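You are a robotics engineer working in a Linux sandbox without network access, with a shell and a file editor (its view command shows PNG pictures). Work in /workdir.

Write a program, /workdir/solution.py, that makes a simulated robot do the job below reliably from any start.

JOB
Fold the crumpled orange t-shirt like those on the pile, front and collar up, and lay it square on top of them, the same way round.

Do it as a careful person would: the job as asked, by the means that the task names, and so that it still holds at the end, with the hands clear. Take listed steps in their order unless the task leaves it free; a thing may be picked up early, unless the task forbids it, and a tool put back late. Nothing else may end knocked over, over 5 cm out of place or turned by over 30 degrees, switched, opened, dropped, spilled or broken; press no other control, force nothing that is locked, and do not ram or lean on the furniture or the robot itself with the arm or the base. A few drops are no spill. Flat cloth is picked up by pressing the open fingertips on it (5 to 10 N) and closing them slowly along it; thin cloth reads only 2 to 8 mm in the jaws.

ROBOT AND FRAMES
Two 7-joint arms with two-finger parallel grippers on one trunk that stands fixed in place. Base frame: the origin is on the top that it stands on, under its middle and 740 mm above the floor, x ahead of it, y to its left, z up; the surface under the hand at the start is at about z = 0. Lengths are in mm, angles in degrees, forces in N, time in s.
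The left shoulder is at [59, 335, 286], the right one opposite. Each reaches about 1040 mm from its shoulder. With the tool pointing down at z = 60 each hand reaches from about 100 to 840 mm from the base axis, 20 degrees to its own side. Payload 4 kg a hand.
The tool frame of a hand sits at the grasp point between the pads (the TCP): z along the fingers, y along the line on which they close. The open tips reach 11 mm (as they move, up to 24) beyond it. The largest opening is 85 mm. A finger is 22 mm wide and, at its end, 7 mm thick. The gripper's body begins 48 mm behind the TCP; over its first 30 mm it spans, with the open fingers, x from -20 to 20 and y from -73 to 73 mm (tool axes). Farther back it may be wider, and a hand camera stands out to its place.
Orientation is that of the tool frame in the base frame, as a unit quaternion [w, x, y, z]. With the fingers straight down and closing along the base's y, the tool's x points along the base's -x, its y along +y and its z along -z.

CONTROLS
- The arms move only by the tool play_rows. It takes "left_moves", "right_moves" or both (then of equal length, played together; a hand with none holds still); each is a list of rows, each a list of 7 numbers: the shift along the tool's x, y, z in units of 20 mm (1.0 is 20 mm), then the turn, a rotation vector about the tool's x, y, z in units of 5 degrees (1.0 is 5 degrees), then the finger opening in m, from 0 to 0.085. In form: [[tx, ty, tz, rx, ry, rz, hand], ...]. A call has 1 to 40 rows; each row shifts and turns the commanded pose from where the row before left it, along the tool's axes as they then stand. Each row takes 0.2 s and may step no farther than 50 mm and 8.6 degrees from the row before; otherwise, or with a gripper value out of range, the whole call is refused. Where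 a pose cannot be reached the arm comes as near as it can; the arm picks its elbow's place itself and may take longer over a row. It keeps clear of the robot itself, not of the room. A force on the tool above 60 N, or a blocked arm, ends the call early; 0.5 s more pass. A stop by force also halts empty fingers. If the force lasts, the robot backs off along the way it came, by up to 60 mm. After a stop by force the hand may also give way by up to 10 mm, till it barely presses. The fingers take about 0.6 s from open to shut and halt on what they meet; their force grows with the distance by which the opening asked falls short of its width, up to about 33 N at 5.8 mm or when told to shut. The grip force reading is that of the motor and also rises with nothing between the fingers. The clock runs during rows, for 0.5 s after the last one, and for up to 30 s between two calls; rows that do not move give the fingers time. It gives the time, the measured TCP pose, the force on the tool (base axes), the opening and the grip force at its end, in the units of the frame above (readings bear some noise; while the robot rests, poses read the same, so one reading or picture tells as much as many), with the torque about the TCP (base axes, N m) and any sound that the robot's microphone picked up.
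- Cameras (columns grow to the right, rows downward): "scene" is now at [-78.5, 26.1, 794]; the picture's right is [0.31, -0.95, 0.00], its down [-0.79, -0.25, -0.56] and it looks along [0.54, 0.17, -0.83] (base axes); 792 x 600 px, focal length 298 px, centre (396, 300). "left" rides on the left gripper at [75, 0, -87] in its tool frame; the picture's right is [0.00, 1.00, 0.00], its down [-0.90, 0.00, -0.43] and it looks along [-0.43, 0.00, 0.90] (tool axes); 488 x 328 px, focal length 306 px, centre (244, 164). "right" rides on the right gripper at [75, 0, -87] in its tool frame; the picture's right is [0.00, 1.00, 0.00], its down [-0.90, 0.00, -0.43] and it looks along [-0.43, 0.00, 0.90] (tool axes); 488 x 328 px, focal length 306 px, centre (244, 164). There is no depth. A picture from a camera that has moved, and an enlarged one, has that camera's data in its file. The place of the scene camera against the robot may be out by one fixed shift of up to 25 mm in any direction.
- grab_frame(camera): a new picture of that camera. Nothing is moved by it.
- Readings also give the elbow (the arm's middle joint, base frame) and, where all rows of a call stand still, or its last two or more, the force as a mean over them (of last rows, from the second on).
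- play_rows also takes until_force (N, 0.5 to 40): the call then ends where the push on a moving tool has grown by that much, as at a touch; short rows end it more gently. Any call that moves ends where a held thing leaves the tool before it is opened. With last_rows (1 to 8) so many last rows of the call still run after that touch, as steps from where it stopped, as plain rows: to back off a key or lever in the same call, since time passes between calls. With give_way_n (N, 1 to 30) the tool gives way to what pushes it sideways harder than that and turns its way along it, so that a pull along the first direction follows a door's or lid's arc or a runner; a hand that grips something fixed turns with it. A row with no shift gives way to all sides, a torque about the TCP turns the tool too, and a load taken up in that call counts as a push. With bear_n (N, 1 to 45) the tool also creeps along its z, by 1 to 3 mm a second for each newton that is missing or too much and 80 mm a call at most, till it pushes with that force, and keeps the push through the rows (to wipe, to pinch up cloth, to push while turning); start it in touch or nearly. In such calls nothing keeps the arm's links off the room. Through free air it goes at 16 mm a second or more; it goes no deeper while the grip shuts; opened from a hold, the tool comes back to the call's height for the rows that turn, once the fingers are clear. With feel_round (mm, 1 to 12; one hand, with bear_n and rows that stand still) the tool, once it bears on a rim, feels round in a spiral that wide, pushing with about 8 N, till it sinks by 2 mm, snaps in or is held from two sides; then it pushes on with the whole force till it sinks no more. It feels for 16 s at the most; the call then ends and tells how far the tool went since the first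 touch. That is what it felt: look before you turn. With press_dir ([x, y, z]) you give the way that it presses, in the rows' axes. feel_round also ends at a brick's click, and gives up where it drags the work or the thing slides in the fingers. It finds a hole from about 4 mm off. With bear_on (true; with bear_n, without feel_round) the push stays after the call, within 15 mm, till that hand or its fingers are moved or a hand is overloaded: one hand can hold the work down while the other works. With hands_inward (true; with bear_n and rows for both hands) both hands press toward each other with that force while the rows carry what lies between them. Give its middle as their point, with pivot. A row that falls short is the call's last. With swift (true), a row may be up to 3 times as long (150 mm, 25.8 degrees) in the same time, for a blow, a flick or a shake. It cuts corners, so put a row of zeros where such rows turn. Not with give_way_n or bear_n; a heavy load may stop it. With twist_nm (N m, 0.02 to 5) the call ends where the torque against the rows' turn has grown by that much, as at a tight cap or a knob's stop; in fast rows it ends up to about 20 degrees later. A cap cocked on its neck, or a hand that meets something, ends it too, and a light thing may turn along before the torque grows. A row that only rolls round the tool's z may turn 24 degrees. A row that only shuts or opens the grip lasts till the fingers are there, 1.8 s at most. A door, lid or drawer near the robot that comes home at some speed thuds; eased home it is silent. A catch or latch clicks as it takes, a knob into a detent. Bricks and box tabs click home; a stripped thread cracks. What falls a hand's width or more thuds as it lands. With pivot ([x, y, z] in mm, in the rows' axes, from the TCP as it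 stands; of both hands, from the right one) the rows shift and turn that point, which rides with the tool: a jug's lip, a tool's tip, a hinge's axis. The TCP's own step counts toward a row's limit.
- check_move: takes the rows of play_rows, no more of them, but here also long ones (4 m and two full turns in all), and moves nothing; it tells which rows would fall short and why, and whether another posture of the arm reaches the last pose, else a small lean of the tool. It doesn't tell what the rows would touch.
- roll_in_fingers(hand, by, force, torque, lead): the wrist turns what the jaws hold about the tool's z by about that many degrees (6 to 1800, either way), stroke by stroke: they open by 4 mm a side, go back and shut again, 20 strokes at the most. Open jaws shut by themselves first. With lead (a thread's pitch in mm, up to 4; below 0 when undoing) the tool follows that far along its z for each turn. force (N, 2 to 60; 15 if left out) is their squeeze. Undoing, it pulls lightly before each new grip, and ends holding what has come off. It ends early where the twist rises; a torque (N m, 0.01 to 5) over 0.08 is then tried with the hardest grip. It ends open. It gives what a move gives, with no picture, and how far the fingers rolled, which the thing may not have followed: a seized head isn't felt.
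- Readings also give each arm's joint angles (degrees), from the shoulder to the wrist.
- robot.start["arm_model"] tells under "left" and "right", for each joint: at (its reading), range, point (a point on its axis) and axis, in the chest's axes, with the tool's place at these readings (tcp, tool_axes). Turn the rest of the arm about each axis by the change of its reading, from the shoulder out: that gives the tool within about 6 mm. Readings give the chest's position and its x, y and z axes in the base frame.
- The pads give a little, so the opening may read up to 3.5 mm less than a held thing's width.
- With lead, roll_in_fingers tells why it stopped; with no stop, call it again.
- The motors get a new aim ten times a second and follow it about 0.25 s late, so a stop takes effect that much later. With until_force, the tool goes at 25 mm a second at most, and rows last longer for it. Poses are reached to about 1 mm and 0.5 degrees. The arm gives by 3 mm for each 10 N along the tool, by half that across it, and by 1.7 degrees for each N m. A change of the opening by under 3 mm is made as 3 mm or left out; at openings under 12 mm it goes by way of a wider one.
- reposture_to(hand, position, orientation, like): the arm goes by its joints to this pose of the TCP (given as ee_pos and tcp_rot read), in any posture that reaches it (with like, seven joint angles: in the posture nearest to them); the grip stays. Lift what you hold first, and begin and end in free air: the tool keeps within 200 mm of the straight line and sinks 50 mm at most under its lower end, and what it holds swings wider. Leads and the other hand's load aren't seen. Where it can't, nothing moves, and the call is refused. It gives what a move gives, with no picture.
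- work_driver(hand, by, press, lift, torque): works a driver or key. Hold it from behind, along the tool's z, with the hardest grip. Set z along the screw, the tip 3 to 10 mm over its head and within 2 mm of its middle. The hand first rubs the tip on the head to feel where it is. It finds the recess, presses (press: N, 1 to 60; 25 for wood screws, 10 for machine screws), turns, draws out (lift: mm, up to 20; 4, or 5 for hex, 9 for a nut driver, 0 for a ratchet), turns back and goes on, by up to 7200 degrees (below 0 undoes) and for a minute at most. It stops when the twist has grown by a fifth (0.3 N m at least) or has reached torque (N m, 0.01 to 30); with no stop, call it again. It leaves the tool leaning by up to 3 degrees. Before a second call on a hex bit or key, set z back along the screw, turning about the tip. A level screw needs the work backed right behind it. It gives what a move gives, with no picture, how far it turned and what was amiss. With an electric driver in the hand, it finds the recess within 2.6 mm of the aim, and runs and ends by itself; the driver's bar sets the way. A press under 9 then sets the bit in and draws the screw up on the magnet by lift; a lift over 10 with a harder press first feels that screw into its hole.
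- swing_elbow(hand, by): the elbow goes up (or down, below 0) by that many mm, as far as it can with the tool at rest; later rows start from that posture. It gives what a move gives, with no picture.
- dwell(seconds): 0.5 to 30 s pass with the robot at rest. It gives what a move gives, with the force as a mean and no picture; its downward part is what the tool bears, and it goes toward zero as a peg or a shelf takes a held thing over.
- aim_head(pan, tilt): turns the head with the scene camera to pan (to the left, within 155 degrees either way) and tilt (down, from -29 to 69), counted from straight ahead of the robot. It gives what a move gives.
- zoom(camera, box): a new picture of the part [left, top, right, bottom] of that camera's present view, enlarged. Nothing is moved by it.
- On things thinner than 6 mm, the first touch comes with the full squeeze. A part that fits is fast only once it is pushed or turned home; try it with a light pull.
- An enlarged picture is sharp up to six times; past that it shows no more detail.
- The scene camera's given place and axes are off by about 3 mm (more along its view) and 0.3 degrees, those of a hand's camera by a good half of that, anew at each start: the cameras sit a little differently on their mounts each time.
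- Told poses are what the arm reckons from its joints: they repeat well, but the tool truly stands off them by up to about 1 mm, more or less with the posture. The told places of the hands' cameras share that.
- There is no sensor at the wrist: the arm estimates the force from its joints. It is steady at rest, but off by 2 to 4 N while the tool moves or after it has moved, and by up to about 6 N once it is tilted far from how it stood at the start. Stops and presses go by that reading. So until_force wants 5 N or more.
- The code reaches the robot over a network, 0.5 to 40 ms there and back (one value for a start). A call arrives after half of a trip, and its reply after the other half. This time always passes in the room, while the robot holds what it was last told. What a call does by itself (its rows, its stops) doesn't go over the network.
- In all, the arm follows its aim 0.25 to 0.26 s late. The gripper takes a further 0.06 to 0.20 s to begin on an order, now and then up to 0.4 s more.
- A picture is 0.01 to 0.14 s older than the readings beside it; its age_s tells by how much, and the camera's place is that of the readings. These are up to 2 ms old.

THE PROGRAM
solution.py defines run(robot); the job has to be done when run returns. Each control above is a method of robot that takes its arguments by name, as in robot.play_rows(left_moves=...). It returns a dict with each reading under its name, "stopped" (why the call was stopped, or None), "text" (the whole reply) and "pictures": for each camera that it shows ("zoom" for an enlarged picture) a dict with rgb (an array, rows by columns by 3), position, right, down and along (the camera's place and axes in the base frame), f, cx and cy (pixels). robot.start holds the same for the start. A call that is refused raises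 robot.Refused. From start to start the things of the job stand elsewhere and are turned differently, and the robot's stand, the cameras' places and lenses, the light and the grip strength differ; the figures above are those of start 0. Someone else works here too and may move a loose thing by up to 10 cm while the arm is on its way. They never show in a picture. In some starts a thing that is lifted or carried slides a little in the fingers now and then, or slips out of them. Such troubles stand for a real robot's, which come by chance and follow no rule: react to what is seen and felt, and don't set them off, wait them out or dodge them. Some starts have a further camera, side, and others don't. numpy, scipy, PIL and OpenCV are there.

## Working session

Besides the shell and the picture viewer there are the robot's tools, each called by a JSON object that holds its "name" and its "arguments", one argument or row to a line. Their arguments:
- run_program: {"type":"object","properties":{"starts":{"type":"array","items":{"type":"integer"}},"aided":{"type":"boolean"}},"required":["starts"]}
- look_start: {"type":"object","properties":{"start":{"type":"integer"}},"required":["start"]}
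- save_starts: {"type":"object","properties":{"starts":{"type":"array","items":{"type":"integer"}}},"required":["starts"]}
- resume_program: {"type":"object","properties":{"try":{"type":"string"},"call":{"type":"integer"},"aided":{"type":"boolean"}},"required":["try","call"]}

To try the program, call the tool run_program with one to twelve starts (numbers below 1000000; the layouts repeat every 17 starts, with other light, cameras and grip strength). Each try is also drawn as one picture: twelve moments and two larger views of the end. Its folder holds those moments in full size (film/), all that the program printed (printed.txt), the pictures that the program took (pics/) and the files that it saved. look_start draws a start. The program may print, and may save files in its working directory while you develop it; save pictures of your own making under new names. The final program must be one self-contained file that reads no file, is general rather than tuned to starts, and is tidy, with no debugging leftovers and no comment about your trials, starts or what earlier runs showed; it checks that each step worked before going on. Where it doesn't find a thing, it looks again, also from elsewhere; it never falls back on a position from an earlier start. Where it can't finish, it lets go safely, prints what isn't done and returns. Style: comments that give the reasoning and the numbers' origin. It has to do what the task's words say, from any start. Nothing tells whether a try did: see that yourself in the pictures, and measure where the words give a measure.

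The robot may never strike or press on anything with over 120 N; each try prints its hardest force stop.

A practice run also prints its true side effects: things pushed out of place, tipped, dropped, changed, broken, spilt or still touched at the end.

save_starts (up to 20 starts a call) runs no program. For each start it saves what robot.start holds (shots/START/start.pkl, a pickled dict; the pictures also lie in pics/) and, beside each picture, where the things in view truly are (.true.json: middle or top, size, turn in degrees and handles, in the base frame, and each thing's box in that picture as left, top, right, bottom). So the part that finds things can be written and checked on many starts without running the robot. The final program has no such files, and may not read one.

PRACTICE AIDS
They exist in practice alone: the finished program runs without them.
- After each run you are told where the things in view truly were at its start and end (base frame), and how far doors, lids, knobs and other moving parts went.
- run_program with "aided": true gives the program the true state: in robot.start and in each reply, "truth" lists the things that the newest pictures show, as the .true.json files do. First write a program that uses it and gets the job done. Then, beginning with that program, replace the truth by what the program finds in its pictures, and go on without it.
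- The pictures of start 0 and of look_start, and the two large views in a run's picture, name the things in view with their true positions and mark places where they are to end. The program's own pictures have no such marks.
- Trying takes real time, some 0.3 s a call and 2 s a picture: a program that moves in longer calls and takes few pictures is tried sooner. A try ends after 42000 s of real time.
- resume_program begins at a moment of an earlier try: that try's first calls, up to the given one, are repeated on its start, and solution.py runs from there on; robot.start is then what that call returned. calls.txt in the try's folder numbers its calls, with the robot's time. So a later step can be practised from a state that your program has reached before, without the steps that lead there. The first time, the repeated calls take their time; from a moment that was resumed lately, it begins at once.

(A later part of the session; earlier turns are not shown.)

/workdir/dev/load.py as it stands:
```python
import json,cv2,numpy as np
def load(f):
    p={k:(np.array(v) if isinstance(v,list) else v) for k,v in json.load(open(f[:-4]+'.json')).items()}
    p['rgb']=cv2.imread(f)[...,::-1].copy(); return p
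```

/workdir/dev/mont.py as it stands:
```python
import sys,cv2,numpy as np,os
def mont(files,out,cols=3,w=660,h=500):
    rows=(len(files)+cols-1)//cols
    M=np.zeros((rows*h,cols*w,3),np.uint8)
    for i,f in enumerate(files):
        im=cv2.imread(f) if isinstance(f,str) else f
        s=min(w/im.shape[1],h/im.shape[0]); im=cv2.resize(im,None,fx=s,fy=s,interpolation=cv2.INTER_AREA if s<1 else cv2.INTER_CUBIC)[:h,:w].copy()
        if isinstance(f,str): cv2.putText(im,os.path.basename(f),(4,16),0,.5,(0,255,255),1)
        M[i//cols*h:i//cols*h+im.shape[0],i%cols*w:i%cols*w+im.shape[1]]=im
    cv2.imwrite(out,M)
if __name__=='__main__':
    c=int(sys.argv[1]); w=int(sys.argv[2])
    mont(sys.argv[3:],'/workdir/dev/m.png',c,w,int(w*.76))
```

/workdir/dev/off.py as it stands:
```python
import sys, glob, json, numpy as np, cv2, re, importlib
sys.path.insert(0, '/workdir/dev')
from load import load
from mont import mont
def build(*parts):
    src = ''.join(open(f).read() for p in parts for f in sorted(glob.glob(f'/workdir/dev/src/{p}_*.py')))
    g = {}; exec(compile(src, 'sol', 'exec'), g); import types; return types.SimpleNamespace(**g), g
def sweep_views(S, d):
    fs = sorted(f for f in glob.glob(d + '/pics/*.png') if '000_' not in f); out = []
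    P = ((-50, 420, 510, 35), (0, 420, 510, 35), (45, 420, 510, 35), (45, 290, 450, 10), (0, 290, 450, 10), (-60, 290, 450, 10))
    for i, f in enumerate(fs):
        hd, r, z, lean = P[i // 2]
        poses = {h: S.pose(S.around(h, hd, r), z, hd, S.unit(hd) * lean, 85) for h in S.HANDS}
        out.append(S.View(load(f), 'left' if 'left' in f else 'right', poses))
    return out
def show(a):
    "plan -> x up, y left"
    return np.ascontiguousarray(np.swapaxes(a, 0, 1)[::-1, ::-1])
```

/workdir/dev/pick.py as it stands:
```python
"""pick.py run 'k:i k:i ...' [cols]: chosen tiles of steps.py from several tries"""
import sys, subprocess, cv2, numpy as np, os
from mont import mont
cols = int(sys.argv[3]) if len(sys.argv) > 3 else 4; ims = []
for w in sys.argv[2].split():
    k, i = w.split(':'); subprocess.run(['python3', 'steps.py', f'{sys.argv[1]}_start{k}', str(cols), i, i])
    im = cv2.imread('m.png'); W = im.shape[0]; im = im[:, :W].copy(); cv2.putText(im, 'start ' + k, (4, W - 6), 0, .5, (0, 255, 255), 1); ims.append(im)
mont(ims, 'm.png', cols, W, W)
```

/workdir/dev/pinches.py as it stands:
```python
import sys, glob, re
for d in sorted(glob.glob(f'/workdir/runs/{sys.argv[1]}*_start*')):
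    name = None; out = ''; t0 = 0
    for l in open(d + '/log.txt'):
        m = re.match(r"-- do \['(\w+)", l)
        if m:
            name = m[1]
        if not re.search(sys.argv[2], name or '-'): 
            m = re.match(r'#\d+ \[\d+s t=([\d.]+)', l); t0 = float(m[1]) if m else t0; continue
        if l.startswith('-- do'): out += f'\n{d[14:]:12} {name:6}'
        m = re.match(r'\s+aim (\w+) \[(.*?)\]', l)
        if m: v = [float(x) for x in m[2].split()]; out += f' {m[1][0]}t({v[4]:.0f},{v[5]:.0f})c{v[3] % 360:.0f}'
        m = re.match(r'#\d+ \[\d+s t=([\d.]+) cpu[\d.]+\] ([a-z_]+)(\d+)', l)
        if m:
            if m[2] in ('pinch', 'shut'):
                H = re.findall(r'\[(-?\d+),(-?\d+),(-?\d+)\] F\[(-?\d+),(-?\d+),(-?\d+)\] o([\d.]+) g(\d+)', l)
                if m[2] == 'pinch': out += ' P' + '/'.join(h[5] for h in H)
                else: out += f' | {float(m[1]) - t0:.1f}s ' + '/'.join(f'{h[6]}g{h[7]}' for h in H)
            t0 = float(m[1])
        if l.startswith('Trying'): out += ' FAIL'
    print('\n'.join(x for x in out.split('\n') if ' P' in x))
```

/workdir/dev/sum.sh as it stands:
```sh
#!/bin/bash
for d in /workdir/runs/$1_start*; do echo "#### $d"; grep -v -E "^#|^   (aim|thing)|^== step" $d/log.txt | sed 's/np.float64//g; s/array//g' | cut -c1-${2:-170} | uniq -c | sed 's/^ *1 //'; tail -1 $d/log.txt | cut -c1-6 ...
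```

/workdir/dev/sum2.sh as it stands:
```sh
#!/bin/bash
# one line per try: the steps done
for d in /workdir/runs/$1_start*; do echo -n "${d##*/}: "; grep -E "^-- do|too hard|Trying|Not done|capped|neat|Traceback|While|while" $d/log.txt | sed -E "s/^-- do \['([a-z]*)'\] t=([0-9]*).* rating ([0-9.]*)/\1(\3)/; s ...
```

```bash
cd /workdir/dev; python3 pinches.py 022 'side|hem' | cut -c1-200 | head -50; sed -n 160,175p ../runs/022_start0/calls.txt | cut -c1-250
```

```text
022_start0   hem    lt(-2,1)c247 rt(-2,1)c67 P1/2 P8/5 | 5.5s 4.0g8/4.3g8 | 1.8s 13.0g0/13.3g0 | 5.5s 2.9g33/4.0g7 | 0.9s 2.9g33/13.0g0 | 0.9s 2.9g33/3.2g33
022_start0   side   lt(-2,1)c237 rt(-2,1)c57 P0/2 P7/7 | 5.5s 3.2g5/4.0g8 | 1.5s 13.3g0/13.0g0 | 6.3s 3.2g4/3.6g6 | 0.9s 13.3g0/13.0g0 | 5.5s 3.6g3/2.9g33
022_start0   side   lt(-10,-20)c57 rt(2,-1)c57 P7/3 P8/5 | 5.5s 4.0g34/3.2g9 | 1.3s 4.0g33/13.3g0 | 1.3s 4.0g33/2.9g33
022_start1   hem    lt(-2,1)c248 rt(-2,1)c68 P0/0 P5/5 | 5.5s 4.8g5/3.6g23 | 1.5s 12.3g0/3.6g23 | 5.5s 4.4g4/3.6g23 | 0.9s 12.3g0/3.6g23 | 5.5s 4.4g3/3.6g22
022_start1   side   lt(-2,1)c236 rt(-2,1)c56 P3/1 P6/7 | 5.5s 4.0g23/4.4g4 | 1.5s 4.0g23/12.3g0 | 1.4s 4.0g23/2.9g23
022_start1   side   lt(-10,-20)c57 rt(2,-1)c57 P7/1 P7/8 | 5.5s 4.8g4/4.4g3 | 2.3s 12.7g0/13.3g0 | 5.5s 4.4g7/2.3g22 | 1.0s 13.3g0/2.3g23 | 1.5s 3.6g23/2.3g23
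022_start11  hem    lt(-2,-0)c283 rt(-2,-0)c103 P1/5 P4/6 | 5.5s 3.9g7/3.6g6 | 1.8s 12.9g0/13.2g0 | 1.3s 2.8g34/2.5g34
022_start11  side   lt(4,6)c255 rt(-4,-22)c75 P2/8 P7/7 | 5.5s 3.1g9/3.6g34 | 1.3s 13.2g0/3.6g34 | 0.9s 2.8g34/3.6g34
022_start11  side   lt(0,7)c254 rt(-2,1)c254 P3/3 P7/7 | 5.5s 2.8g8/3.9g6 | 1.9s 12.9g0/12.9g0 | 5.5s 2.8g7/3.9g10 | 0.9s 12.9g0/13.2g0 | 5.5s 2.5g34/4.5g8
022_start14  hem    lt(-2,1)c239 rt(-2,1)c59 P2/2 P7/6 | 5.5s 3.6g9/4.4g7 | 1.4s 12.8g0/12.4g0 | 5.5s 3.2g23/4.0g2 | 1.0s 3.2g23/13.2g0 | 5.5s 3.2g23/3.6g3
022_start14  hem    lt(7,-2)c147 rt(1,2)c327 P2/1 P5/4 | 5.6s 3.2g23/3.6g5 | 1.4s 3.2g23/12.4g0 | 5.5s 3.2g23/3.2g7 | 0.9s 3.2g23/13.2g0 | 5.6s 3.2g23/4.0g2
022_start14  side   lt(-2,1)c236 rt(-2,1)c56 P6/2 P6/7 | 5.5s 3.6g23/3.2g8 | 1.4s 3.6g23/13.2g0 | 5.5s 3.6g23/3.6g3 | 0.9s 3.6g23/12.4g0 | 1.4s 3.6g22/2.4g23
022_start14  side   lt(-11,-19)c56 rt(2,-1)c56 P0/3 P6/6 | 5.6s 2.8g6/3.2g24 | 1.3s 12.8g0/3.2g23 | 1.3s 2.4g23/3.2g23
022_start19  hem    lt(-2,-1)c285 rt(-2,-1)c105 P0/2 P6/6 | 5.5s 3.6g5/2.8g11 | 1.6s 13.2g0/12.8g0 | 0.9s 2.8g33/2.4g32
022_start19  side   lt(4,6)c256 rt(-3,-22)c76 P2/8 P7/7 | 1.5s 3.2g32/4.4g32
022_start19  side   lt(-2,0)c258 rt(-2,0)c258 P3/1 P7/6 | 5.5s 2.8g10/4.4g10 | 1.5s 12.4g0/13.6g0 | 5.5s 2.8g14/4.8g6 | 1.0s 2.8g14/12.4g0 | 0.9s 2.8g14/3.6g33
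022_start2   hem    lt(-2,-1)c286 rt(-2,-1)c106 P2/0 P5/7 | 5.6s 2.7g8/2.7g9 | 1.4s 12.9g0/12.2g0 | 5.6s 3.1g4/2.4g21 | 0.9s 13.3g0/2.4g21 | 5.5s 3.7g2/2.4g21
022_start2   side   lt(4,6)c77 rt(-3,-22)c77 P1/3 P5/7 | 1.5s 3.7g20/4.8g21
022_start2   side   lt(-2,0)c258 rt(-2,0)c258 P0/2 P6/6 | 5.5s 4.1g7/4.1g21 | 1.4s 12.9g0/4.1g21 | 5.5s 4.8g2/4.1g20 | 0.9s 12.2g0/4.1g21 | 5.6s 4.4g2/4.1g21
022_start21  hem    lt(-22,1)c2 rt(-7,2)c182 P-1/2 P6/8 | 5.5s 4.8g2/3.8g3 | 2.2s 12.8g0/13.1g0 | 5.6s 4.8g2/2.9g23 | 0.9s 12.5g0/2.9g23 | 5.5s 4.5g3/2.9g24
022_start21  hem    lt(-2,1)c248 rt(-2,1)c68 P1/3 P6/7 | 5.5s 4.8g6/3.5g3 | 1.5s 12.8g0/13.1g0 | 5.6s 4.8g3/2.6g24 | 1.1s 12.8g0/2.6g24 | 5.6s 4.8g3/2.6g24
022_start21  hem    lt(7,-2)c147 rt(1,2)c327 P4/0 P5/7 | 5.5s 3.5g7/5.1g3 | 1.6s 13.1g0/12.8g0 | 5.6s 3.5g4/3.2g24 | 0.9s 12.5g0/3.2g24 | 1.3s 2.9g23/3.2g24
022_start21  side   lt(-2,1)c235 rt(-2,1)c55 P3/3 P5/8 | 5.5s 5.1g6/3.2g6 | 1.9s 12.8g0/12.8g0 | 5.5s 5.1g4/2.9g24 | 0.9s 13.1g0/2.9g24 | 5.6s 4.5g6/2.9g24
022_start21  side   lt(-6,-13)c55 rt(2,-1)c55 P0/2 P5/7 | 5.5s 4.8g4/3.8g24 | 1.4s 12.8g0/3.8g24 | 1.4s 3.8g24/3.8g24
022_start29  hem    lt(-2,0)c258 rt(-2,0)c78 P2/3 P5/6 | 5.6s 3.1g11/3.1g39 | 1.8s 13.2g0/3.1g39 | 5.5s 3.6g5/3.1g38 | 0.9s 12.8g0/3.1g39 | 1.1s 2.9g38/3.1g39
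022_start29  hem    lt(7,-2)c145 rt(1,2)c325 P0/3 P6/7 | 5.5s 4.8g9/2.9g15 | 1.3s 12.4g0/2.9g15 | 5.5s 4.8g5/2.9g15 | 0.9s 12.4g0/2.9g15 | 5.6s 4.0g13/2.9g15
022_start29  side   lt(-2,1)c237 rt(-2,1)c57 P3/2 P6/5 | 5.5s 3.1g4/3.6g7 | 1.8s 12.8g0/13.2g0 | 5.5s 2.9g14/3.1g11 | 1.0s 2.9g14/13.2g0 | 5.5s 2.9g14/3.1g6
022_start29  side   lt(-6,-13)c58 rt(2,-1)c58 P1/0 P6/6 | 5.5s 4.3g8/3.1g7 | 1.4s 12.4g0/12.8g0 | 5.5s 4.8g6/3.1g4 | 1.0s 12.8g0/13.2g0 | 5.5s 5.2g5/2.4g39
022_start3   hem    lt(-2,1)c250 rt(-2,1)c70 P3/2 P7/6 | 5.5s 3.7g10/3.1g10 | 1.4s 13.3g0/13.3g0 | 5.5s 3.7g4/3.7g4 | 0.9s 12.2g0/12.2g0 | 1.3s 2.7g30/2.7g30
022_start3   hem    lt(7,-2)c146 rt(1,2)c326 P2/1 P5/7 | 5.5s 3.1g30/3.7g10 | 1.3s 3.1g30/12.9g0 | 1.1s 3.1g30/3.1g30
022_start3   side   lt(-2,1)c235 rt(-2,1)c55 P3/2 P6/6 | 5.6s 2.7g9/4.1g10 | 1.3s 12.9g0/12.9g0 | 1.5s 2.4g30/3.1g30
022_start3   side   lt(-2,-7)c55 rt(2,-1)c55 P6/1 P6/8 | 5.5s 3.7g30/2.7g9 | 1.4s 3.7g29/12.9g0 | 5.5s 3.7g30/2.7g5 | 0.9s 3.7g29/12.9g0 | 5.5s 3.7g30/2.7g5
022_start5   hem    lt(-19,11)c337 rt(1,2)c157 P2/2 P7/6 | 5.5s 2.4g42/3.2g13
022_start5   hem    lt(1,2)c324 rt(-4,6)c324 P2/2 P5/3 | 5.5s 3.2g19/3.6g18
022_start5   side   lt(-2,1)c235 rt(-2,1)c55 P4/1 P5/5 | 5.5s 3.2g5/3.2g7 | 1.8s 13.3g0/13.3g0 | 5.6s 3.2g6/3.2g7 | 0.9s 13.3g0/13.3g0 | 1.3s 2.4g42/2.7g42
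022_start5   side   lt(-6,-13)c55 rt(2,-1)c55 P2/1 P5/8 | 5.5s 4.4g9/2.7g42 | 2.3s 13.3g0/2.7g42 | 1.1s 3.2g42/2.7g42
022_start6   hem    lt(-2,1)c255 rt(-2,1)c75 P0/-2 P6/6 | 5.5s 2.7g10/3.6g9 | 1.5s 12.4g0/13.3g0 | 0.9s 2.4g30/2.7g30
022_start6   hem    lt(1,2)c323 rt(-4,6)c323 P2/-1 P5/7 | 5.5s 3.2g30/3.2g12 | 1.9s 3.2g30/13.3g0 | 5.5s 3.2g30/4.1g4 | 0.9s 3.2g30/12.8g0 | 1.2s 3.2g30/2.7g31
022_start6   side   lt(-2,1)c237 rt(-2,1)c57 P2/-1 P5/3 | 5.5s 3.2g12/2.4g30 | 1.3s 13.3g0/2.4g30 | 5.5s 3.6g5/2.4g29 | 1.2s 12.8g0/2.4g30 | 5.5s 3.6g8/2.4g30
022_start6   side   lt(-6,-13)c57 rt(2,-1)c57 P1/0 P6/4 | 5.5s 4.4g11/3.2g4 | 1.9s 13.3g0/13.3g0 | 5.5s 4.4g6/3.2g4 | 0.9s 13.6g0/13.3g0 | 5.5s 4.4g4/2.7g30
022_start9   hem    lt(-2,-0)c281 rt(-2,-0)c101 P2/0 P6/7 | 5.6s 4.0g7/3.2g6 | 1.7s 13.5g0/12.8g0 | 5.6s 2.8g35/2.8g6 | 1.1s 2.8g35/12.8g0 | 5.6s 2.8g35/2.8g12
022_start9   hem    lt(1,-2)c198 rt(-6,-4)c18 P2/-1 P7/4 | 5.5s 4.5g7/2.8g35 | 1.4s 13.2g0/2.8g34 | 5.5s 4.0g6/2.8g35 | 1.0s 12.8g0/2.8g35 | 5.5s 3.5g8/2.8g35
022_start9   side   lt(8,20)c253 rt(-0,-7)c73 P0/2 P6/5 | 5.5s 3.2g4/2.8g34 | 1.5s 13.2g0/2.8g35 | 1.1s 2.8g34/2.8g35
022_start9   side   lt(0,7)c253 rt(-2,1)c73 P1/2 P6/6 | 5.6s 4.8g6/4.5g9 | 2.5s 12.8g0/13.2g0 | 5.6s 4.8g4/3.5g35 | 1.1s 12.8g0/3.5g35 | 5.6s 4.5g10/3.5g34
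160 359.5 s play_rows
161 363.0 s play_rows
162 364.5 s reposture_to
163 366.1 s reposture_to
164 366.1 s grab_frame
165 366.1 s grab_frame
166 367.5 s play_rows
167 369.2 s play_rows
168 374.7 s play_rows
169 376.5 s play_rows
170 382.7 s play_rows
171 383.8 s play_rows
172 389.3 s play_rows
173 391.0 s play_rows
174 393.1 s play_rows
175 396.8 s play_rows
```

```bash
cd /workdir/dev; ./sum2.sh 021 | cut -c1-330; grep -h -A1 -E "^#.* pinch[67] " ../runs/021_start*/log.txt | grep -E "^#" | sed -E 's/^#[0-9]+ \[[0-9]+s (t=[0-9.]+) cpu[0-9.]+\]/\1/; s/q\[[^]]*\]//g; s/\[-?[0-9]+,-?[0-9]+,-?[0-9]+\] F/F/g' | paste - - | cut -c1-170 | head -70
```

```text
021_start0: heap(0.4) tip(0.4) spread(0.4) hem(111.4) X hem(111.4) X hem(1.8) hem(3.4) spread(3.8) spread(0.5) hem(101.9) X hem(101.9) X hem(1.8) side(3.7) side(1.0) tow(2.2) half(1.4) heap(0.4) tip(1.1) spread(0.4) spread(0.8) hem(99.1) X hem(99.1) X hem(1.8) hem(1.9) capped 
021_start1: heap(0.4) tip(0.9) spread(0.4) spread(1.1) hem(115.2) X hem(115.2) X hem(1.8) side(0.0) side(1.4) heap(0.4) tip(0.4) spread(0.4) hem(2.0) [a move ended early: a hand fell short] hem(267.4) X hem(267.4) X hem(270.4) X hem(267.4) X hem(270.4) X heap(0.4) tip(0.4) spread(0.4) spread(1.2) hem(116.4) X hem(116.4) X hem(1.
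021_start11: heap(0.8) tip(0.2) spread(2.1) spread(4.6) hem(1.2) hem(1.6) [a move ended early: stopped in row 31 (l] while letting go: a move ended early: a hand fell short hem(1.2) spread(3.1) hem(78.5) X turn(2.2) hem(1.5) side(1.8) side(0.1) heap(0.1) tip(0.1) spread(2.1) spread(3.2) hem(1.2) hem(1.5) [a move ended early: sto
021_start14: [a move ended early: stopped in row 5 (le] while letting go: a move ended early: stopped in row 1 (left hand): the arm was blocked; the commanded pose is now the measured one heap(0.5) tip(0.5) spread(0.6) spread(0.8) hem(111.2) X hem(111.2) X hem(2.1) hem(2.2) spread(2.6) spread(0.4) hem(111.1) X hem(111.1) X hem(2
021_start19: heap(0.8) tip(0.7) spread(2.2) spread(3.9) hem(1.2) side(1.9) side(0.6) half(0.4) stack(2.2) neat True 
021_start2: heap(0.2) tip(0.1) spread(2.1) spread(3.8) hem(1.2) side(2.4) side(0.1) half(0.2) stack(3.7) [a move ended early: stopped in row 4 (le] stack(3.5) [a move ended early: a hand fell short] while letting go: a move ended early: a hand fell short stack(3.5) [a move ended early: a hand fell short] while letting go: a move
021_start21: heap(0.4) tip(0.5) spread(0.4) spread(0.8) spread(5.6) hem(103.2) X hem(103.2) X hem(2.1) [a move ended early: stopped in row 17 (r] heap(0.4) tip(0.4) spread(0.5) spread(1.1) hem(119.5) X hem(119.5) X hem(2.1) side(0.1) side(2.4) heap(0.4) tip(0.5) spread(0.4) spread(1.1) capped 
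021_start29: heap(0.4) tip(0.5) spread(0.4) hem(110.1) X hem(110.1) X hem(1.7) side(0.0) side(1.0) tow(2.4) half(1.4) heap(0.4) tip(0.5) spread(0.5) spread(1.5) spread(0.5) hem(83.7) X hem(83.7) X hem(1.7) hem(2.8) [a move ended early: a hand fell short] while letting go: a move ended early: a hand fell short heap(0.4) tip(0.5) 
021_start3: heap(0.4) tip(0.5) spread(0.4) spread(1.3) hem(115.7) X hem(115.7) X hem(1.7) side(0.0) side(1.0) tow(2.3) heap(0.4) tip(0.7) spread(0.4) spread(1.1) spread(93.8) X heap(0.4) tip(0.4) spread(0.5) spread(0.5) hem(5.5) X turn(0.9) capped 
021_start5: [a move ended early: stopped in row 5 (le] while letting go: a move ended early: stopped in row 1 (left hand): the arm was blocked; the commanded pose is now the measured one heap(0.4) tip(0.5) spread(0.5) spread(1.1) hem(111.5) X hem(111.5) X hem(1.7) hem(2.7) spread(0.7) hem(6.5) X hem(6.5) side(0.1) side(3.6) tow(
021_start6: heap(0.4) tip(0.4) spread(0.4) spread(1.2) hem(110.5) X hem(110.5) X hem(2.1) hem(2.2) side(0.0) side(1.0) tow(2.3) half(3.0) stack(5.4) [a move ended early: stopped in row 33 (l] [no free way for the hands] [no free way for the hands] [no free way for the hands] [no free way for the hands] [no free way for the hands
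021_start9: [a move ended early: stopped in row 7 (le] [a move ended early: stopped in row 7 (le] [a move ended early: stopped in row 6 (le] [a move ended early: stopped in row 7 (le] [a move ended early: stopped in row 7 (ri] [a move ended early: stopped in row 7 (le] [a move ended early: stopped in row 7 (le] [a move ended ear
t=120.0 pinch7  F[0,-1,6] o2.9 g33  | F[0,0,0] o85.3 g0 	t=124.5 carry16  F[0,-1,-4] o2.5 g32  | F[0,0,0] o85.3 g0 
t=143.9 pinch7  F[0,4,5] o2.9 g33  | F[0,-2,6] o3.2 g32 	t=147.5 carry15  F[0,3,-3] o2.9 g33  | F[0,1,0] o3.2 g32 
t=167.1 pinch7  F[2,0,5] o4.3 g3  | F[2,-2,6] o4.7 g4 	t=167.8 pinch1  F[2,0,4] o4.3 g4  | F[2,-2,7] o4.7 g4 
t=191.4 pinch7  F[0,1,5] o3.2 g33  | F[-1,-2,5] o3.2 g33 	t=197.5 carry28  F[9,-2,-2] o2.9 g32  | F[-9,5,0] o3.2 g32 
t=221.3 pinch7  F[0,4,6] o2.9 g33  | F[2,-3,7] o2.2 g33 	t=225.6 carry15  F[1,0,-2] o2.9 g33  | F[0,0,0] o2.2 g33 
t=251.5 pinch7  F[-1,2,6] o4.7 g5  | F[1,-3,7] o2.9 g33 	t=252.2 pinch1  F[-1,2,5] o4.7 g5  | F[2,-3,7] o2.9 g33 
t=279.2 pinch7  F[2,2,6] o2.9 g33  | F[2,-1,6] o4.3 g4 	t=279.9 pinch1  F[2,2,6] o2.9 g33  | F[2,-1,6] o4.3 g4 
t=307.2 pinch7  F[2,0,7] o2.9 g33  | F[3,-1,4] o2.5 g33 	t=310.3 lead13  F[1,1,0] o2.9 g33  | F[0,0,1] o2.5 g33 
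t=322.9 pinch7  F[-1,3,7] o2.9 g33  | F[-1,2,7] o4.3 g6 	t=323.6 pinch1  F[-1,4,7] o2.9 g32  | F[-1,2,6] o4.3 g6 
t=343.2 pinch6  F[-1,1,4] o6.1 g6  | F[-2,-2,4] o2.9 g33 	t=343.9 pinch1  F[-1,1,5] o6.1 g5  | F[-3,-2,5] o2.9 g32 
t=357.8 pinch6  F[0,4,4] o4.7 g4  | F[1,2,3] o2.2 g33 	t=358.5 pinch1  F[0,3,3] o4.7 g3  | F[1,2,4] o2.2 g33 
t=413.7 pinch7  F[-1,-1,8] o5.8 g4  | F[0,1,2] o85.3 g0 	t=414.4 pinch1  F[-1,-1,8] o5.8 g5  | F[0,1,2] o85.3 g0 
t=440.3 pinch7  F[-2,3,8] o3.6 g32  | F[2,-4,7] o5.0 g4 	t=441.0 pinch1  F[-2,3,7] o3.6 g33  | F[2,-4,7] o5.0 g4 
t=469.0 pinch7  F[-2,4,7] o4.7 g4  | F[2,-2,7] o2.5 g33 	t=469.7 pinch1  F[-2,4,7] o4.7 g5  | F[2,-2,7] o2.5 g33 
t=496.9 pinch7  F[3,-1,6] o4.7 g4  | F[3,-1,6] o3.2 g33 	t=497.6 pinch1  F[3,-1,5] o4.7 g4  | F[3,-2,6] o3.2 g32 
t=525.3 pinch7  F[-2,2,7] o3.6 g4  | F[-2,-2,8] o2.9 g33 	t=526.0 pinch1  F[-2,2,7] o3.6 g3  | F[-2,-2,7] o2.9 g32 
t=126.4 pinch7  F[0,-2,6] o3.2 g22  | F[1,2,-2] o85.2 g0 	t=127.1 pinch1  F[0,-1,6] o3.2 g22  | F[1,1,-2] o85.2 g0 
t=149.8 pinch7  F[-1,3,7] o3.2 g20  | F[-1,0,6] o2.9 g17 	t=150.6 pinch1  F[-2,3,7] o3.2 g20  | F[-1,0,7] o2.9 g16 
t=173.5 pinch7  F[-1,1,7] o3.6 g21  | F[1,2,6] o2.3 g19 	t=174.2 pinch1  F[-1,1,7] o3.6 g21  | F[2,3,6] o2.3 g19 
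t=201.4 pinch7  F[2,-1,5] o3.2 g19  | F[2,2,4] o7.2 g4 	t=202.1 pinch1  F[2,-1,5] o3.2 g20  | F[2,2,4] o7.2 g3 
t=236.7 pinch7  F[0,0,8] o3.2 g21  | F[2,1,7] o2.9 g20 	t=237.4 pinch1  F[0,0,8] o3.2 g21  | F[2,1,7] o2.9 g20 
t=252.7 pinch7  F[-2,0,5] o7.5 g4  | F[0,3,6] o2.9 g21 	t=253.4 pinch1  F[-2,0,5] o7.5 g4  | F[0,3,7] o2.9 g20 
t=302.1 pinch7  F[1,-3,6] o2.9 g22  | F[2,2,0] o85.2 g0 	t=302.8 pinch1  F[1,-3,6] o2.9 g22  | F[1,2,0] o85.2 g0 
t=326.8 pinch7  F[0,0,9] o2.3 g22  | F[1,-2,10] o2.3 g23 	t=327.5 pinch1  F[0,0,9] o2.3 g22  | F[1,-2,10] o2.3 g23 
t=362.2 pinch7  F[2,-1,7] o2.9 g22  | F[1,0,5] o3.2 g20 	t=362.9 pinch1  F[2,-1,7] o2.9 g23  | F[1,0,4] o3.2 g20 
t=431.1 pinch7  F[4,-1,7] o2.3 g19  | F[2,2,-1] o85.2 g0 	t=431.8 pinch1  F[4,-1,7] o2.3 g19  | F[2,2,-1] o85.2 g0 
t=456.4 pinch7  F[0,2,6] o3.2 g21  | F[0,-1,6] o3.2 g23 	t=457.1 pinch1  F[0,2,6] o3.2 g21  | F[0,-1,7] o3.2 g22 
t=480.4 pinch7  F[-1,1,7] o2.9 g17  | F[3,-1,7] o2.9 g22 	t=481.2 pinch1  F[-1,1,7] o2.9 g17  | F[2,-1,7] o2.9 g23 
t=508.5 pinch7  F[3,-1,8] o2.3 g22  | F[2,1,7] o7.2 g3 	t=509.2 pinch1  F[3,-1,8] o2.3 g22  | F[2,1,7] o7.2 g2 
t=111.5 pinch7  F[0,1,-1] o85.1 g0  | F[-3,-1,8] o3.1 g31 	t=115.3 carry13  F[0,0,0] o85.1 g0  | F[-1,-1,-1] o3.1 g30 
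t=138.4 pinch7  F[-1,4,7] o3.6 g29  | F[0,-3,6] o3.9 g23 	t=139.1 pinch1  F[0,4,7] o3.6 g29  | F[0,-3,6] o3.9 g23 
t=161.7 pinch7  F[2,3,6] o2.5 g34  | F[-2,-3,6] o2.8 g33 	t=166.2 carry19  F[-2,0,0] o2.5 g33  | F[-1,-1,0] o2.8 g34 
t=185.8 pinch7  F[3,1,5] o2.8 g33  | F[3,0,7] o2.5 g32 	t=190.8 carry19  F[0,1,0] o2.8 g32  | F[0,-1,-1] o2.5 g32 
t=216.6 pinch7  F[0,2,7] o3.1 g34  | F[-1,1,5] o2.8 g32 	t=223.6 carry31 stopped in row 31 (left hand): the arm was blocked; the commanded pose is now the measured one F[
t=246.2 pinch7  F[2,2,7] o7.6 g7  | F[1,1,7] o3.6 g34 	t=246.9 pinch1  F[2,2,6] o7.6 g7  | F[1,1,7] o3.6 g34 
t=271.9 pinch7  F[3,-1,6] o5.6 g4  | F[0,-4,8] o2.8 g34 	t=272.6 pinch1  F[3,-1,7] o5.6 g4  | F[0,-4,8] o2.8 g34 
t=297.8 pinch7  F[3,0,5] o5.9 g3  | F[1,0,6] o2.5 g33 	t=298.5 pinch1  F[3,0,5] o5.9 g3  | F[1,0,6] o2.5 g34 
t=321.4 pinch7  F[2,-2,5] o2.8 g34  | F[0,-3,6] o3.1 g34 	t=325.1 carry12  F[0,1,2] o2.8 g33  | F[0,0,-1] o2.8 g34 
t=345.6 pinch7  F[-1,0,6] o3.1 g34  | F[-3,-2,7] o4.5 g5 	t=346.3 pinch1  F[-2,0,6] o3.1 g33  | F[-3,-2,7] o4.5 g4 
t=366.6 pinch7  F[3,0,5] o2.5 g34  | F[1,-1,6] o7.3 g4 	t=367.3 pinch1  F[3,0,5] o2.5 g34  | F[1,-1,6] o7.3 g4 
t=407.3 pinch7  F[0,0,0] o85.1 g0  | F[-1,1,7] o2.8 g33 	t=411.2 carry16  F[0,0,0] o85.1 g0  | F[-1,0,-1] o2.8 g33 
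t=429.7 pinch7  F[-1,3,7] o2.5 g34  | F[0,-3,6] o2.8 g34 	t=433.9 carry14  F[0,-1,2] o2.5 g34  | F[0,0,0] o2.8 g34 
t=457.2 pinch7  F[-1,1,5] o3.1 g34  | F[1,-1,5] o2.8 g33 	t=461.2 carry17  F[-1,0,1] o3.1 g34  | F[-1,1,1] o2.8 g34 
t=481.1 pinch7  F[4,2,7] o2.5 g34  | F[1,0,6] o3.6 g31 	t=485.4 carry19  F[1,2,-1] o2.5 g34  | F[0,-1,0] o3.1 g30 
t=508.8 pinch7  F[-2,2,5] o3.6 g34  | F[0,1,5] o2.5 g34 	t=516.0 carry31 stopped in row 31 (left hand): the arm was blocked; the commanded pose is now the measured one F[
t=158.9 pinch7  F[0,1,7] o6.0 g2  | F[2,1,-1] o85.2 g0 	t=159.7 pinch1  F[0,1,7] o6.0 g2  | F[2,1,0] o85.2 g0 
t=184.4 pinch7  F[-2,2,8] o2.0 g23  | F[0,-1,7] o7.6 g6 	t=185.1 pinch1  F[-2,2,8] o2.0 g23  | F[0,-1,7] o7.6 g6 
t=211.0 pinch7  F[-3,3,8] o3.6 g23  | F[0,-1,7] o3.2 g23 	t=211.7 pinch1  F[-3,3,8] o3.6 g23  | F[0,-1,7] o3.2 g23 
t=234.9 pinch7  F[-1,0,6] o2.8 g23  | F[2,-2,8] o2.8 g23 	t=235.7 pinch1  F[-1,0,6] o2.8 g23  | F[1,-1,7] o2.8 g23 
t=267.2 pinch7  F[0,1,6] o2.8 g23  | F[0,-2,10] o2.8 g22 	t=267.9 pinch1  F[0,1,6] o2.8 g23  | F[0,-2,10] o2.8 g23 
t=301.8 pinch7  F[-1,3,8] o2.4 g22  | F[4,0,4] o2.4 g23 	t=302.5 pinch1  F[-1,3,8] o2.4 g22  | F[4,0,4] o2.4 g23 
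t=325.9 pinch7  F[0,3,7] o3.2 g23  | F[2,0,6] o2.8 g23 	t=326.6 pinch1  F[0,3,7] o3.2 g23  | F[1,0,6] o2.8 g22 
t=352.2 pinch7  F[1,1,4] o6.0 g4  | F[-1,-1,6] o6.0 g3 	t=353.0 pinch1  F[1,0,4] o6.0 g4  | F[-1,-1,6] o6.0 g3 
t=380.6 pinch7  F[3,0,6] o6.4 g3  | F[1,0,5] o2.4 g23 	t=381.3 pinch1  F[4,1,6] o6.4 g3  | F[1,0,5] o2.4 g23 
t=400.2 pinch7  F[-1,2,6] o3.6 g23  | F[-1,2,8] o3.6 g23 	t=400.9 pinch1  F[-1,2,6] o3.6 g23  | F[-1,2,8] o3.6 g22 
t=419.1 pinch6  F[-1,-1,9] o6.0 g3  | F[1,-1,7] o6.4 g4 	t=419.9 pinch1  F[-1,0,6] o6.0 g3  | F[1,-1,7] o6.4 g4 
t=445.2 pinch6  F[1,3,10] o2.0 g23  | F[1,1,5] o5.6 g2 	t=445.9 pinch1  F[1,3,11] o2.0 g22  | F[0,1,5] o5.6 g2 
t=503.7 pinch7  F[0,-1,5] o3.2 g22  | F[1,1,-1] o82.8 g0 	t=504.4 pinch1  F[0,0,5] o3.2 g22  | F[1,1,-1] o82.8 g0 
t=533.0 pinch7  F[-2,2,5] o2.8 g23  | F[0,-1,9] o3.2 g22 	t=533.8 pinch1  F[-2,2,5] o2.8 g23  | F[0,-1,9] o3.2 g23 
t=118.5 pinch7  F[1,-1,1] o85.2 g0  | F[2,-2,6] o2.8 g33 	t=122.6 carry14  F[2,-1,1] o85.2 g0  | F[1,0,-1] o2.8 g33 
t=142.2 pinch7  F[-2,1,8] o4.8 g32  | F[2,-2,5] o5.6 g4 	t=143.0 pinch1  F[-2,2,8] o4.8 g33  | F[2,-2,5] o5.6 g4 
t=164.5 pinch7  F[-1,3,8] o3.2 g33  | F[-2,-2,8] o3.2 g13 	t=165.2 pinch1  F[-1,3,8] o3.2 g33  | F[-2,-3,8] o3.2 g12 
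t=190.7 pinch7  F[3,3,8] o6.4 g4  | F[2,0,6] o6.4 g4 	t=191.5 pinch1  F[4,3,7] o6.4 g4  | F[2,0,6] o6.4 g4 
t=218.3 pinch7  F[-3,1,5] o4.8 g4  | F[-2,1,5] o6.4 g6 	t=219.1 pinch1  F[-3,1,5] o4.8 g4  | F[-2,1,6] o6.4 g7 
t=237.7 pinch7  F[2,-1,7] o2.8 g33  | F[1,-1,6] o2.8 g33 	t=239.8 lead7  F[0,2,4] o2.8 g32  | F[0,0,3] o2.8 g32 
t=253.5 pinch6  F[-2,-2,6] o6.0 g3  | F[-2,-2,3] o5.6 g4 	t=254.2 pinch1  F[-2,-2,6] o6.0 g4  | F[-1,-2,3] o5.6 g5 
t=296.0 pinch6  F[2,4,14] o6.8 g20  | F[-2,3,6] o6.4 g26 	t=296.7 pinch1  F[2,4,14] o6.8 g20  | F[-2,3,6] o6.4 g26 
t=115.7 pinch7  F[0,0,0] o85.3 g0  | F[0,3,7] o5.1 g3 	t=116.5 pinch1  F[0,0,0] o85.3 g0  | F[0,3,7] o5.1 g4 
t=136.4 pinch7  F[1,2,6] o6.8 g5  | F[3,-1,5] o6.1 g2 	t=137.2 pinch1  F[0,2,7] o6.8 g5  | F[3,-1,5] o6.1 g3 
t=158.0 pinch7  F[0,3,6] o2.7 g20  | F[1,-3,9] o3.1 g21 	t=158.7 pinch1  F[0,3,6] o2.7 g21  | F[1,-3,9] o3.1 g20 
```

```bash
cd /workdir/dev; for k in 5 6 14 21 29 2 9 11 19; do echo -n "$k: "; grep -E "^== step|^-- do|squared|neat" ../runs/022_start$k/log.txt | awk '/^== step/{i++} /squared/{s=$0} /do ..(tow|half|stack|heap)/{printf "%d%s %s; ", i-1, $3, s; s=""} /neat/{print i-1, s}' | sed 's/squared//g; s/  */ /g; s/np.float64//g; s/array//g'; echo; done
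```

```text
5: 0['heap'] ; 8['tow'] [([374., 187., -35.]), ([195., 424.]), (13.0)]; 9['half'] [([292., 80., -34.]), ([195., 422.]), (13.0)]; 10['heap'] [([235., -27., -36.]), ([220., 213.]), (22.0)] print; 
6: 0['heap'] ; 8['tow'] [([360., 193., -31.]), ([184., 424.]), (10.0)]; 9['half'] [([279., 60., -31.]), ([183., 424.]), (17.0)]; 10['half'] [([278., 59., -31.]), ([184., 417.]), (11.0)]; 11['half'] [([278., 57., -31.]), ([185., 410.]), (16.0)]; 12['heap'] [([217., -44., -34.]), ([195., 211.]), (28.0)] print; 
14: 0['heap'] ; 8['tow'] [([346., 191., -33.]), ([186., 431.]), (10.0)]; 9['heap'] [([252., 57., -32.]), ([185., 431.]), (21.0)]; 10['half'] [([251., 61., -32.]), ([187., 431.]), (10.0)]; 11['stack'] [([191., -37., -32.]), ([192., 206.]), (12.0)] print; 12 [([619., 442., 49.]), ([188., 212.]), (12.0)] print

21: 0['heap'] ; 10['tow'] [([346., 166., -34.]), ([184., 423.]), (10.0)]; 11['tow'] [([346., 165., -34.]), ([183., 422.]), (11.0)]; 12['half'] [([257., 35., -36.]), ([184., 424.]), (13.0)]; 
29: 0['heap'] ; 9['tow'] [([371., 201., -32.]), ([187., 424.]), (16.0)]; 10['half'] [([279., 71., -31.]), ([188., 423.]), (14.0)]; 12['stack'] [([222., -25., -31.]), ([196., 205.]), (14.0)] print; 
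2: 0['heap'] ; 7['half'] [([369., -97., 168.]), ([180., 431.]), (12.0)]; 8['half'] [([373., -95., 168.]), ([182., 416.]), (15.0)]; 9['stack'] [([396., 15., 170.]), ([182., 208.]), (9.0)] print; 10 [([ 238., -533., -79.]), ([187., 208.]), (12.0)] print

9: 0['heap'] ; 10['half'] [([323., -44., 163.]), ([186., 427.]), (10.0)]; 11['stack'] [([355., 60., 163.]), ([189., 203.]), (10.0)] print; 12 [([ 272., -489., -74.]), ([190., 207.]), (13.0)] print

11: 0['heap'] ; 8['half'] [([374., -92., 165.]), ([173., 421.]), (11.0)]; 9['stack'] [([401., 12., 163.]), ([187., 201.]), (8.0)] print; 10 [([ 242., -544., -80.]), ([192., 209.]), (12.0)] print

19: 0['heap'] ; 7['half'] [([372., -97., 166.]), ([182., 429.]), (10.0)]; 8['stack'] [([400., 4., 165.]), ([190., 205.]), (8.0)] print; 9 [([ 239., -550., -78.]), ([187., 208.]), (9.0)] print
```

```bash
cd /workdir/dev; SZ=520 python3 pick.py 022 "5:9 5:10 6:11 6:12 14:9 14:11 14:12 29:10 29:12 2:7 2:9 2:10 9:11 9:12 11:9 11:10 19:8 19:9" 6
```

```text
(no output)
```

View /workdir/dev/m.png

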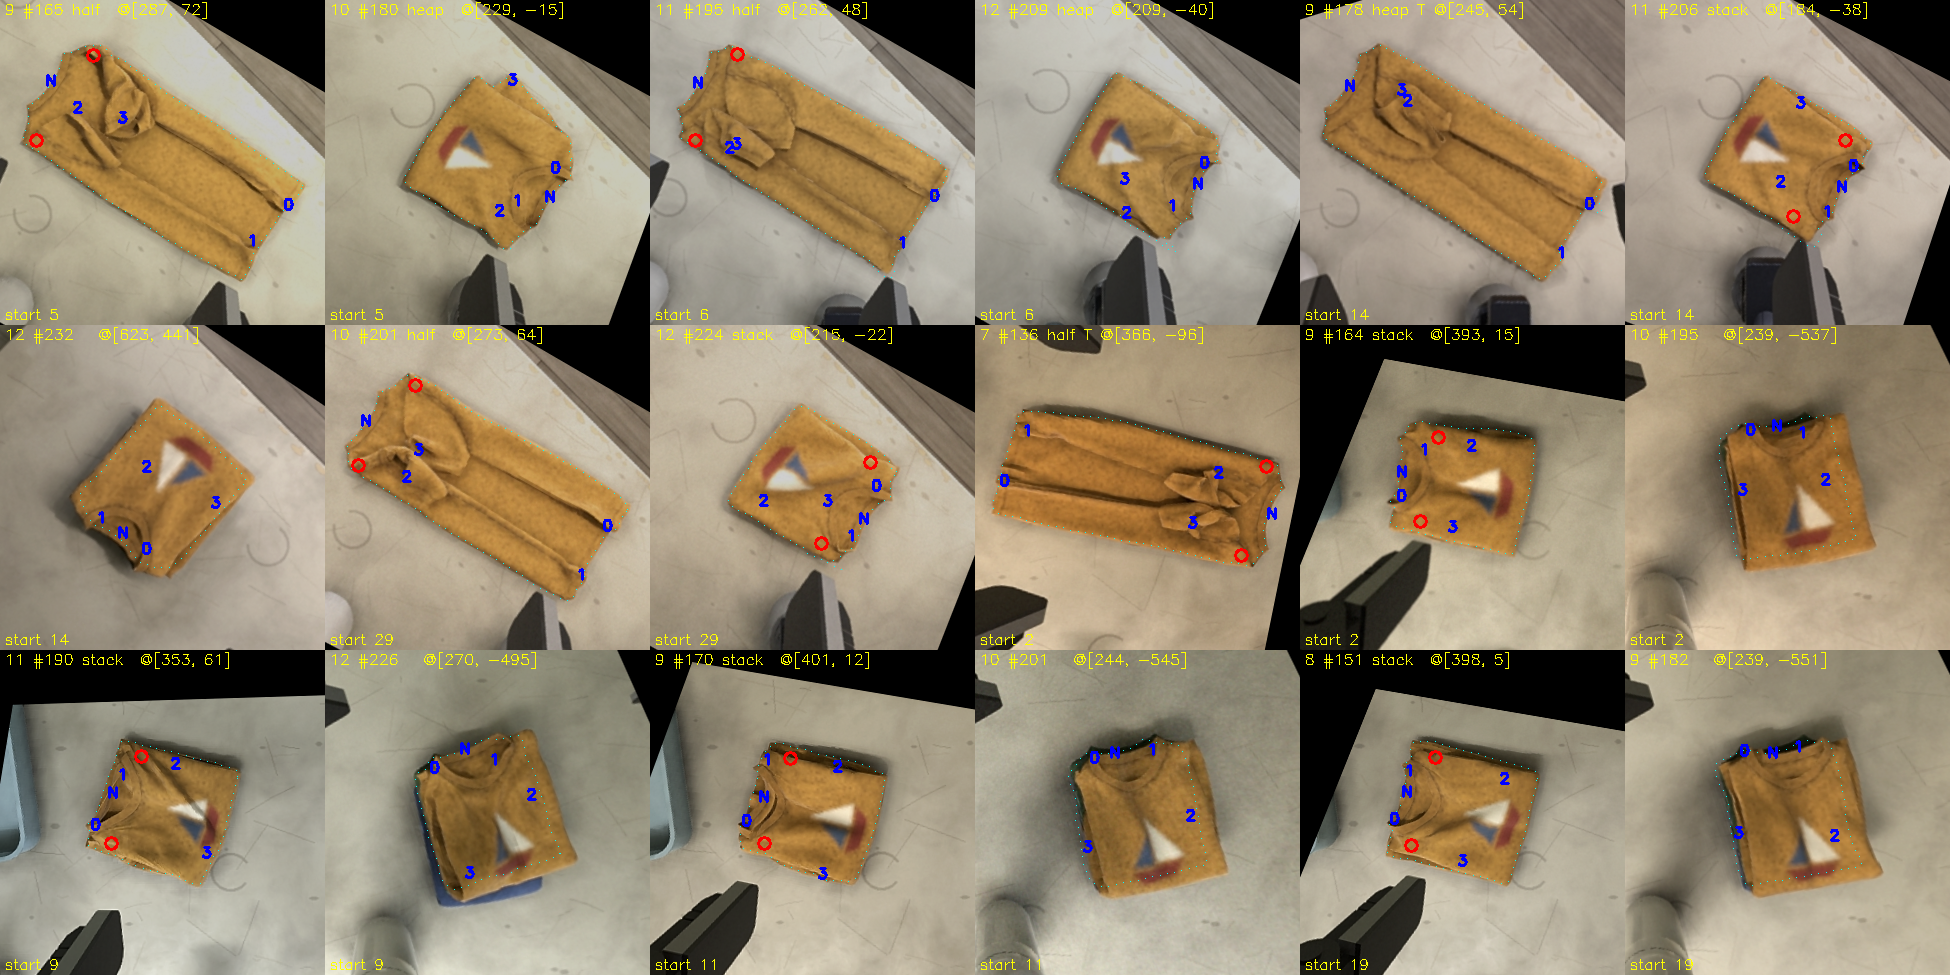

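View /workdir/runs/022_start9/film.png

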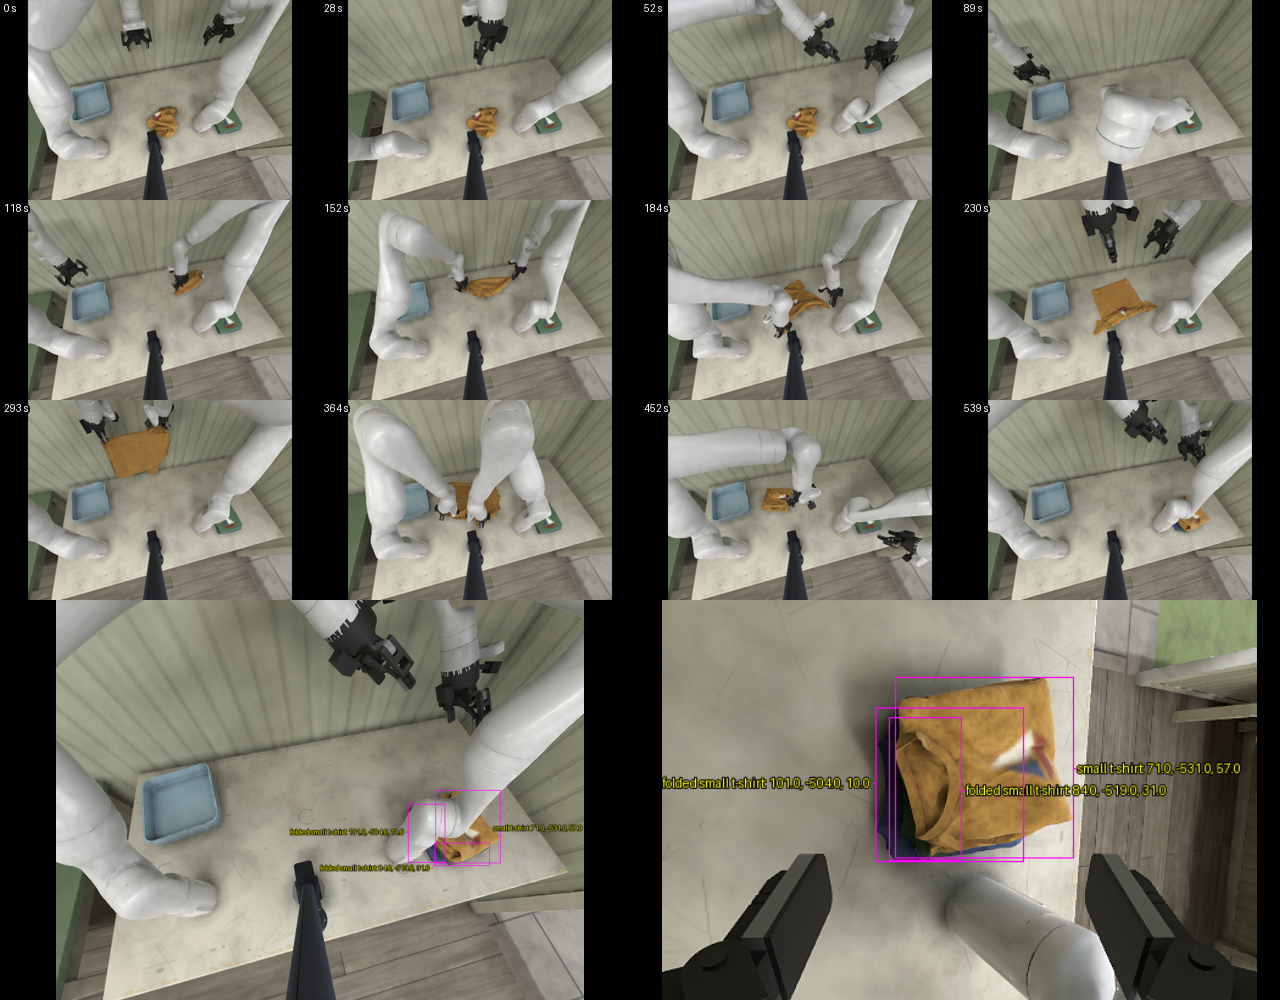

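```bash
cd /workdir/dev; cat > zooms.py <<'E'
"""zooms.py run 'k k ...' n [cols]: the last n enlarged pictures of tries"""
from off import *
ims = []; n = int(sys.argv[3])
for k in sys.argv[2].split():
    for f in sorted(glob.glob(f'/workdir/runs/{sys.argv[1]}_start{k}/pics/*zoom*.png'))[-n:]:
        im = cv2.imread(f).astype(float); im = np.clip(im * 215 / np.percentile(im, 98), 0, 255).astype('u1'); s = 480 / max(im.shape[:2]); im = cv2.resize(im, None, fx=s, fy=s, interpolation=cv2.INTER_AREA)
        out = np.zeros((480, 480, 3), 'u1'); out[:im.shape[0], :im.shape[1]] = im[:480, :480]; cv2.putText(out, k + ' ' + f.split('/')[-1], (4, 470), 0, .5, (0, 255, 255), 1); ims.append(out)
mont(ims, 'm.png', int(sys.argv[4]) if len(sys.argv) > 4 else 4, 480, 480)
E
python3 zooms.py 022 "2 9 11 19 14 29" 2
```

```text
(no output)
```

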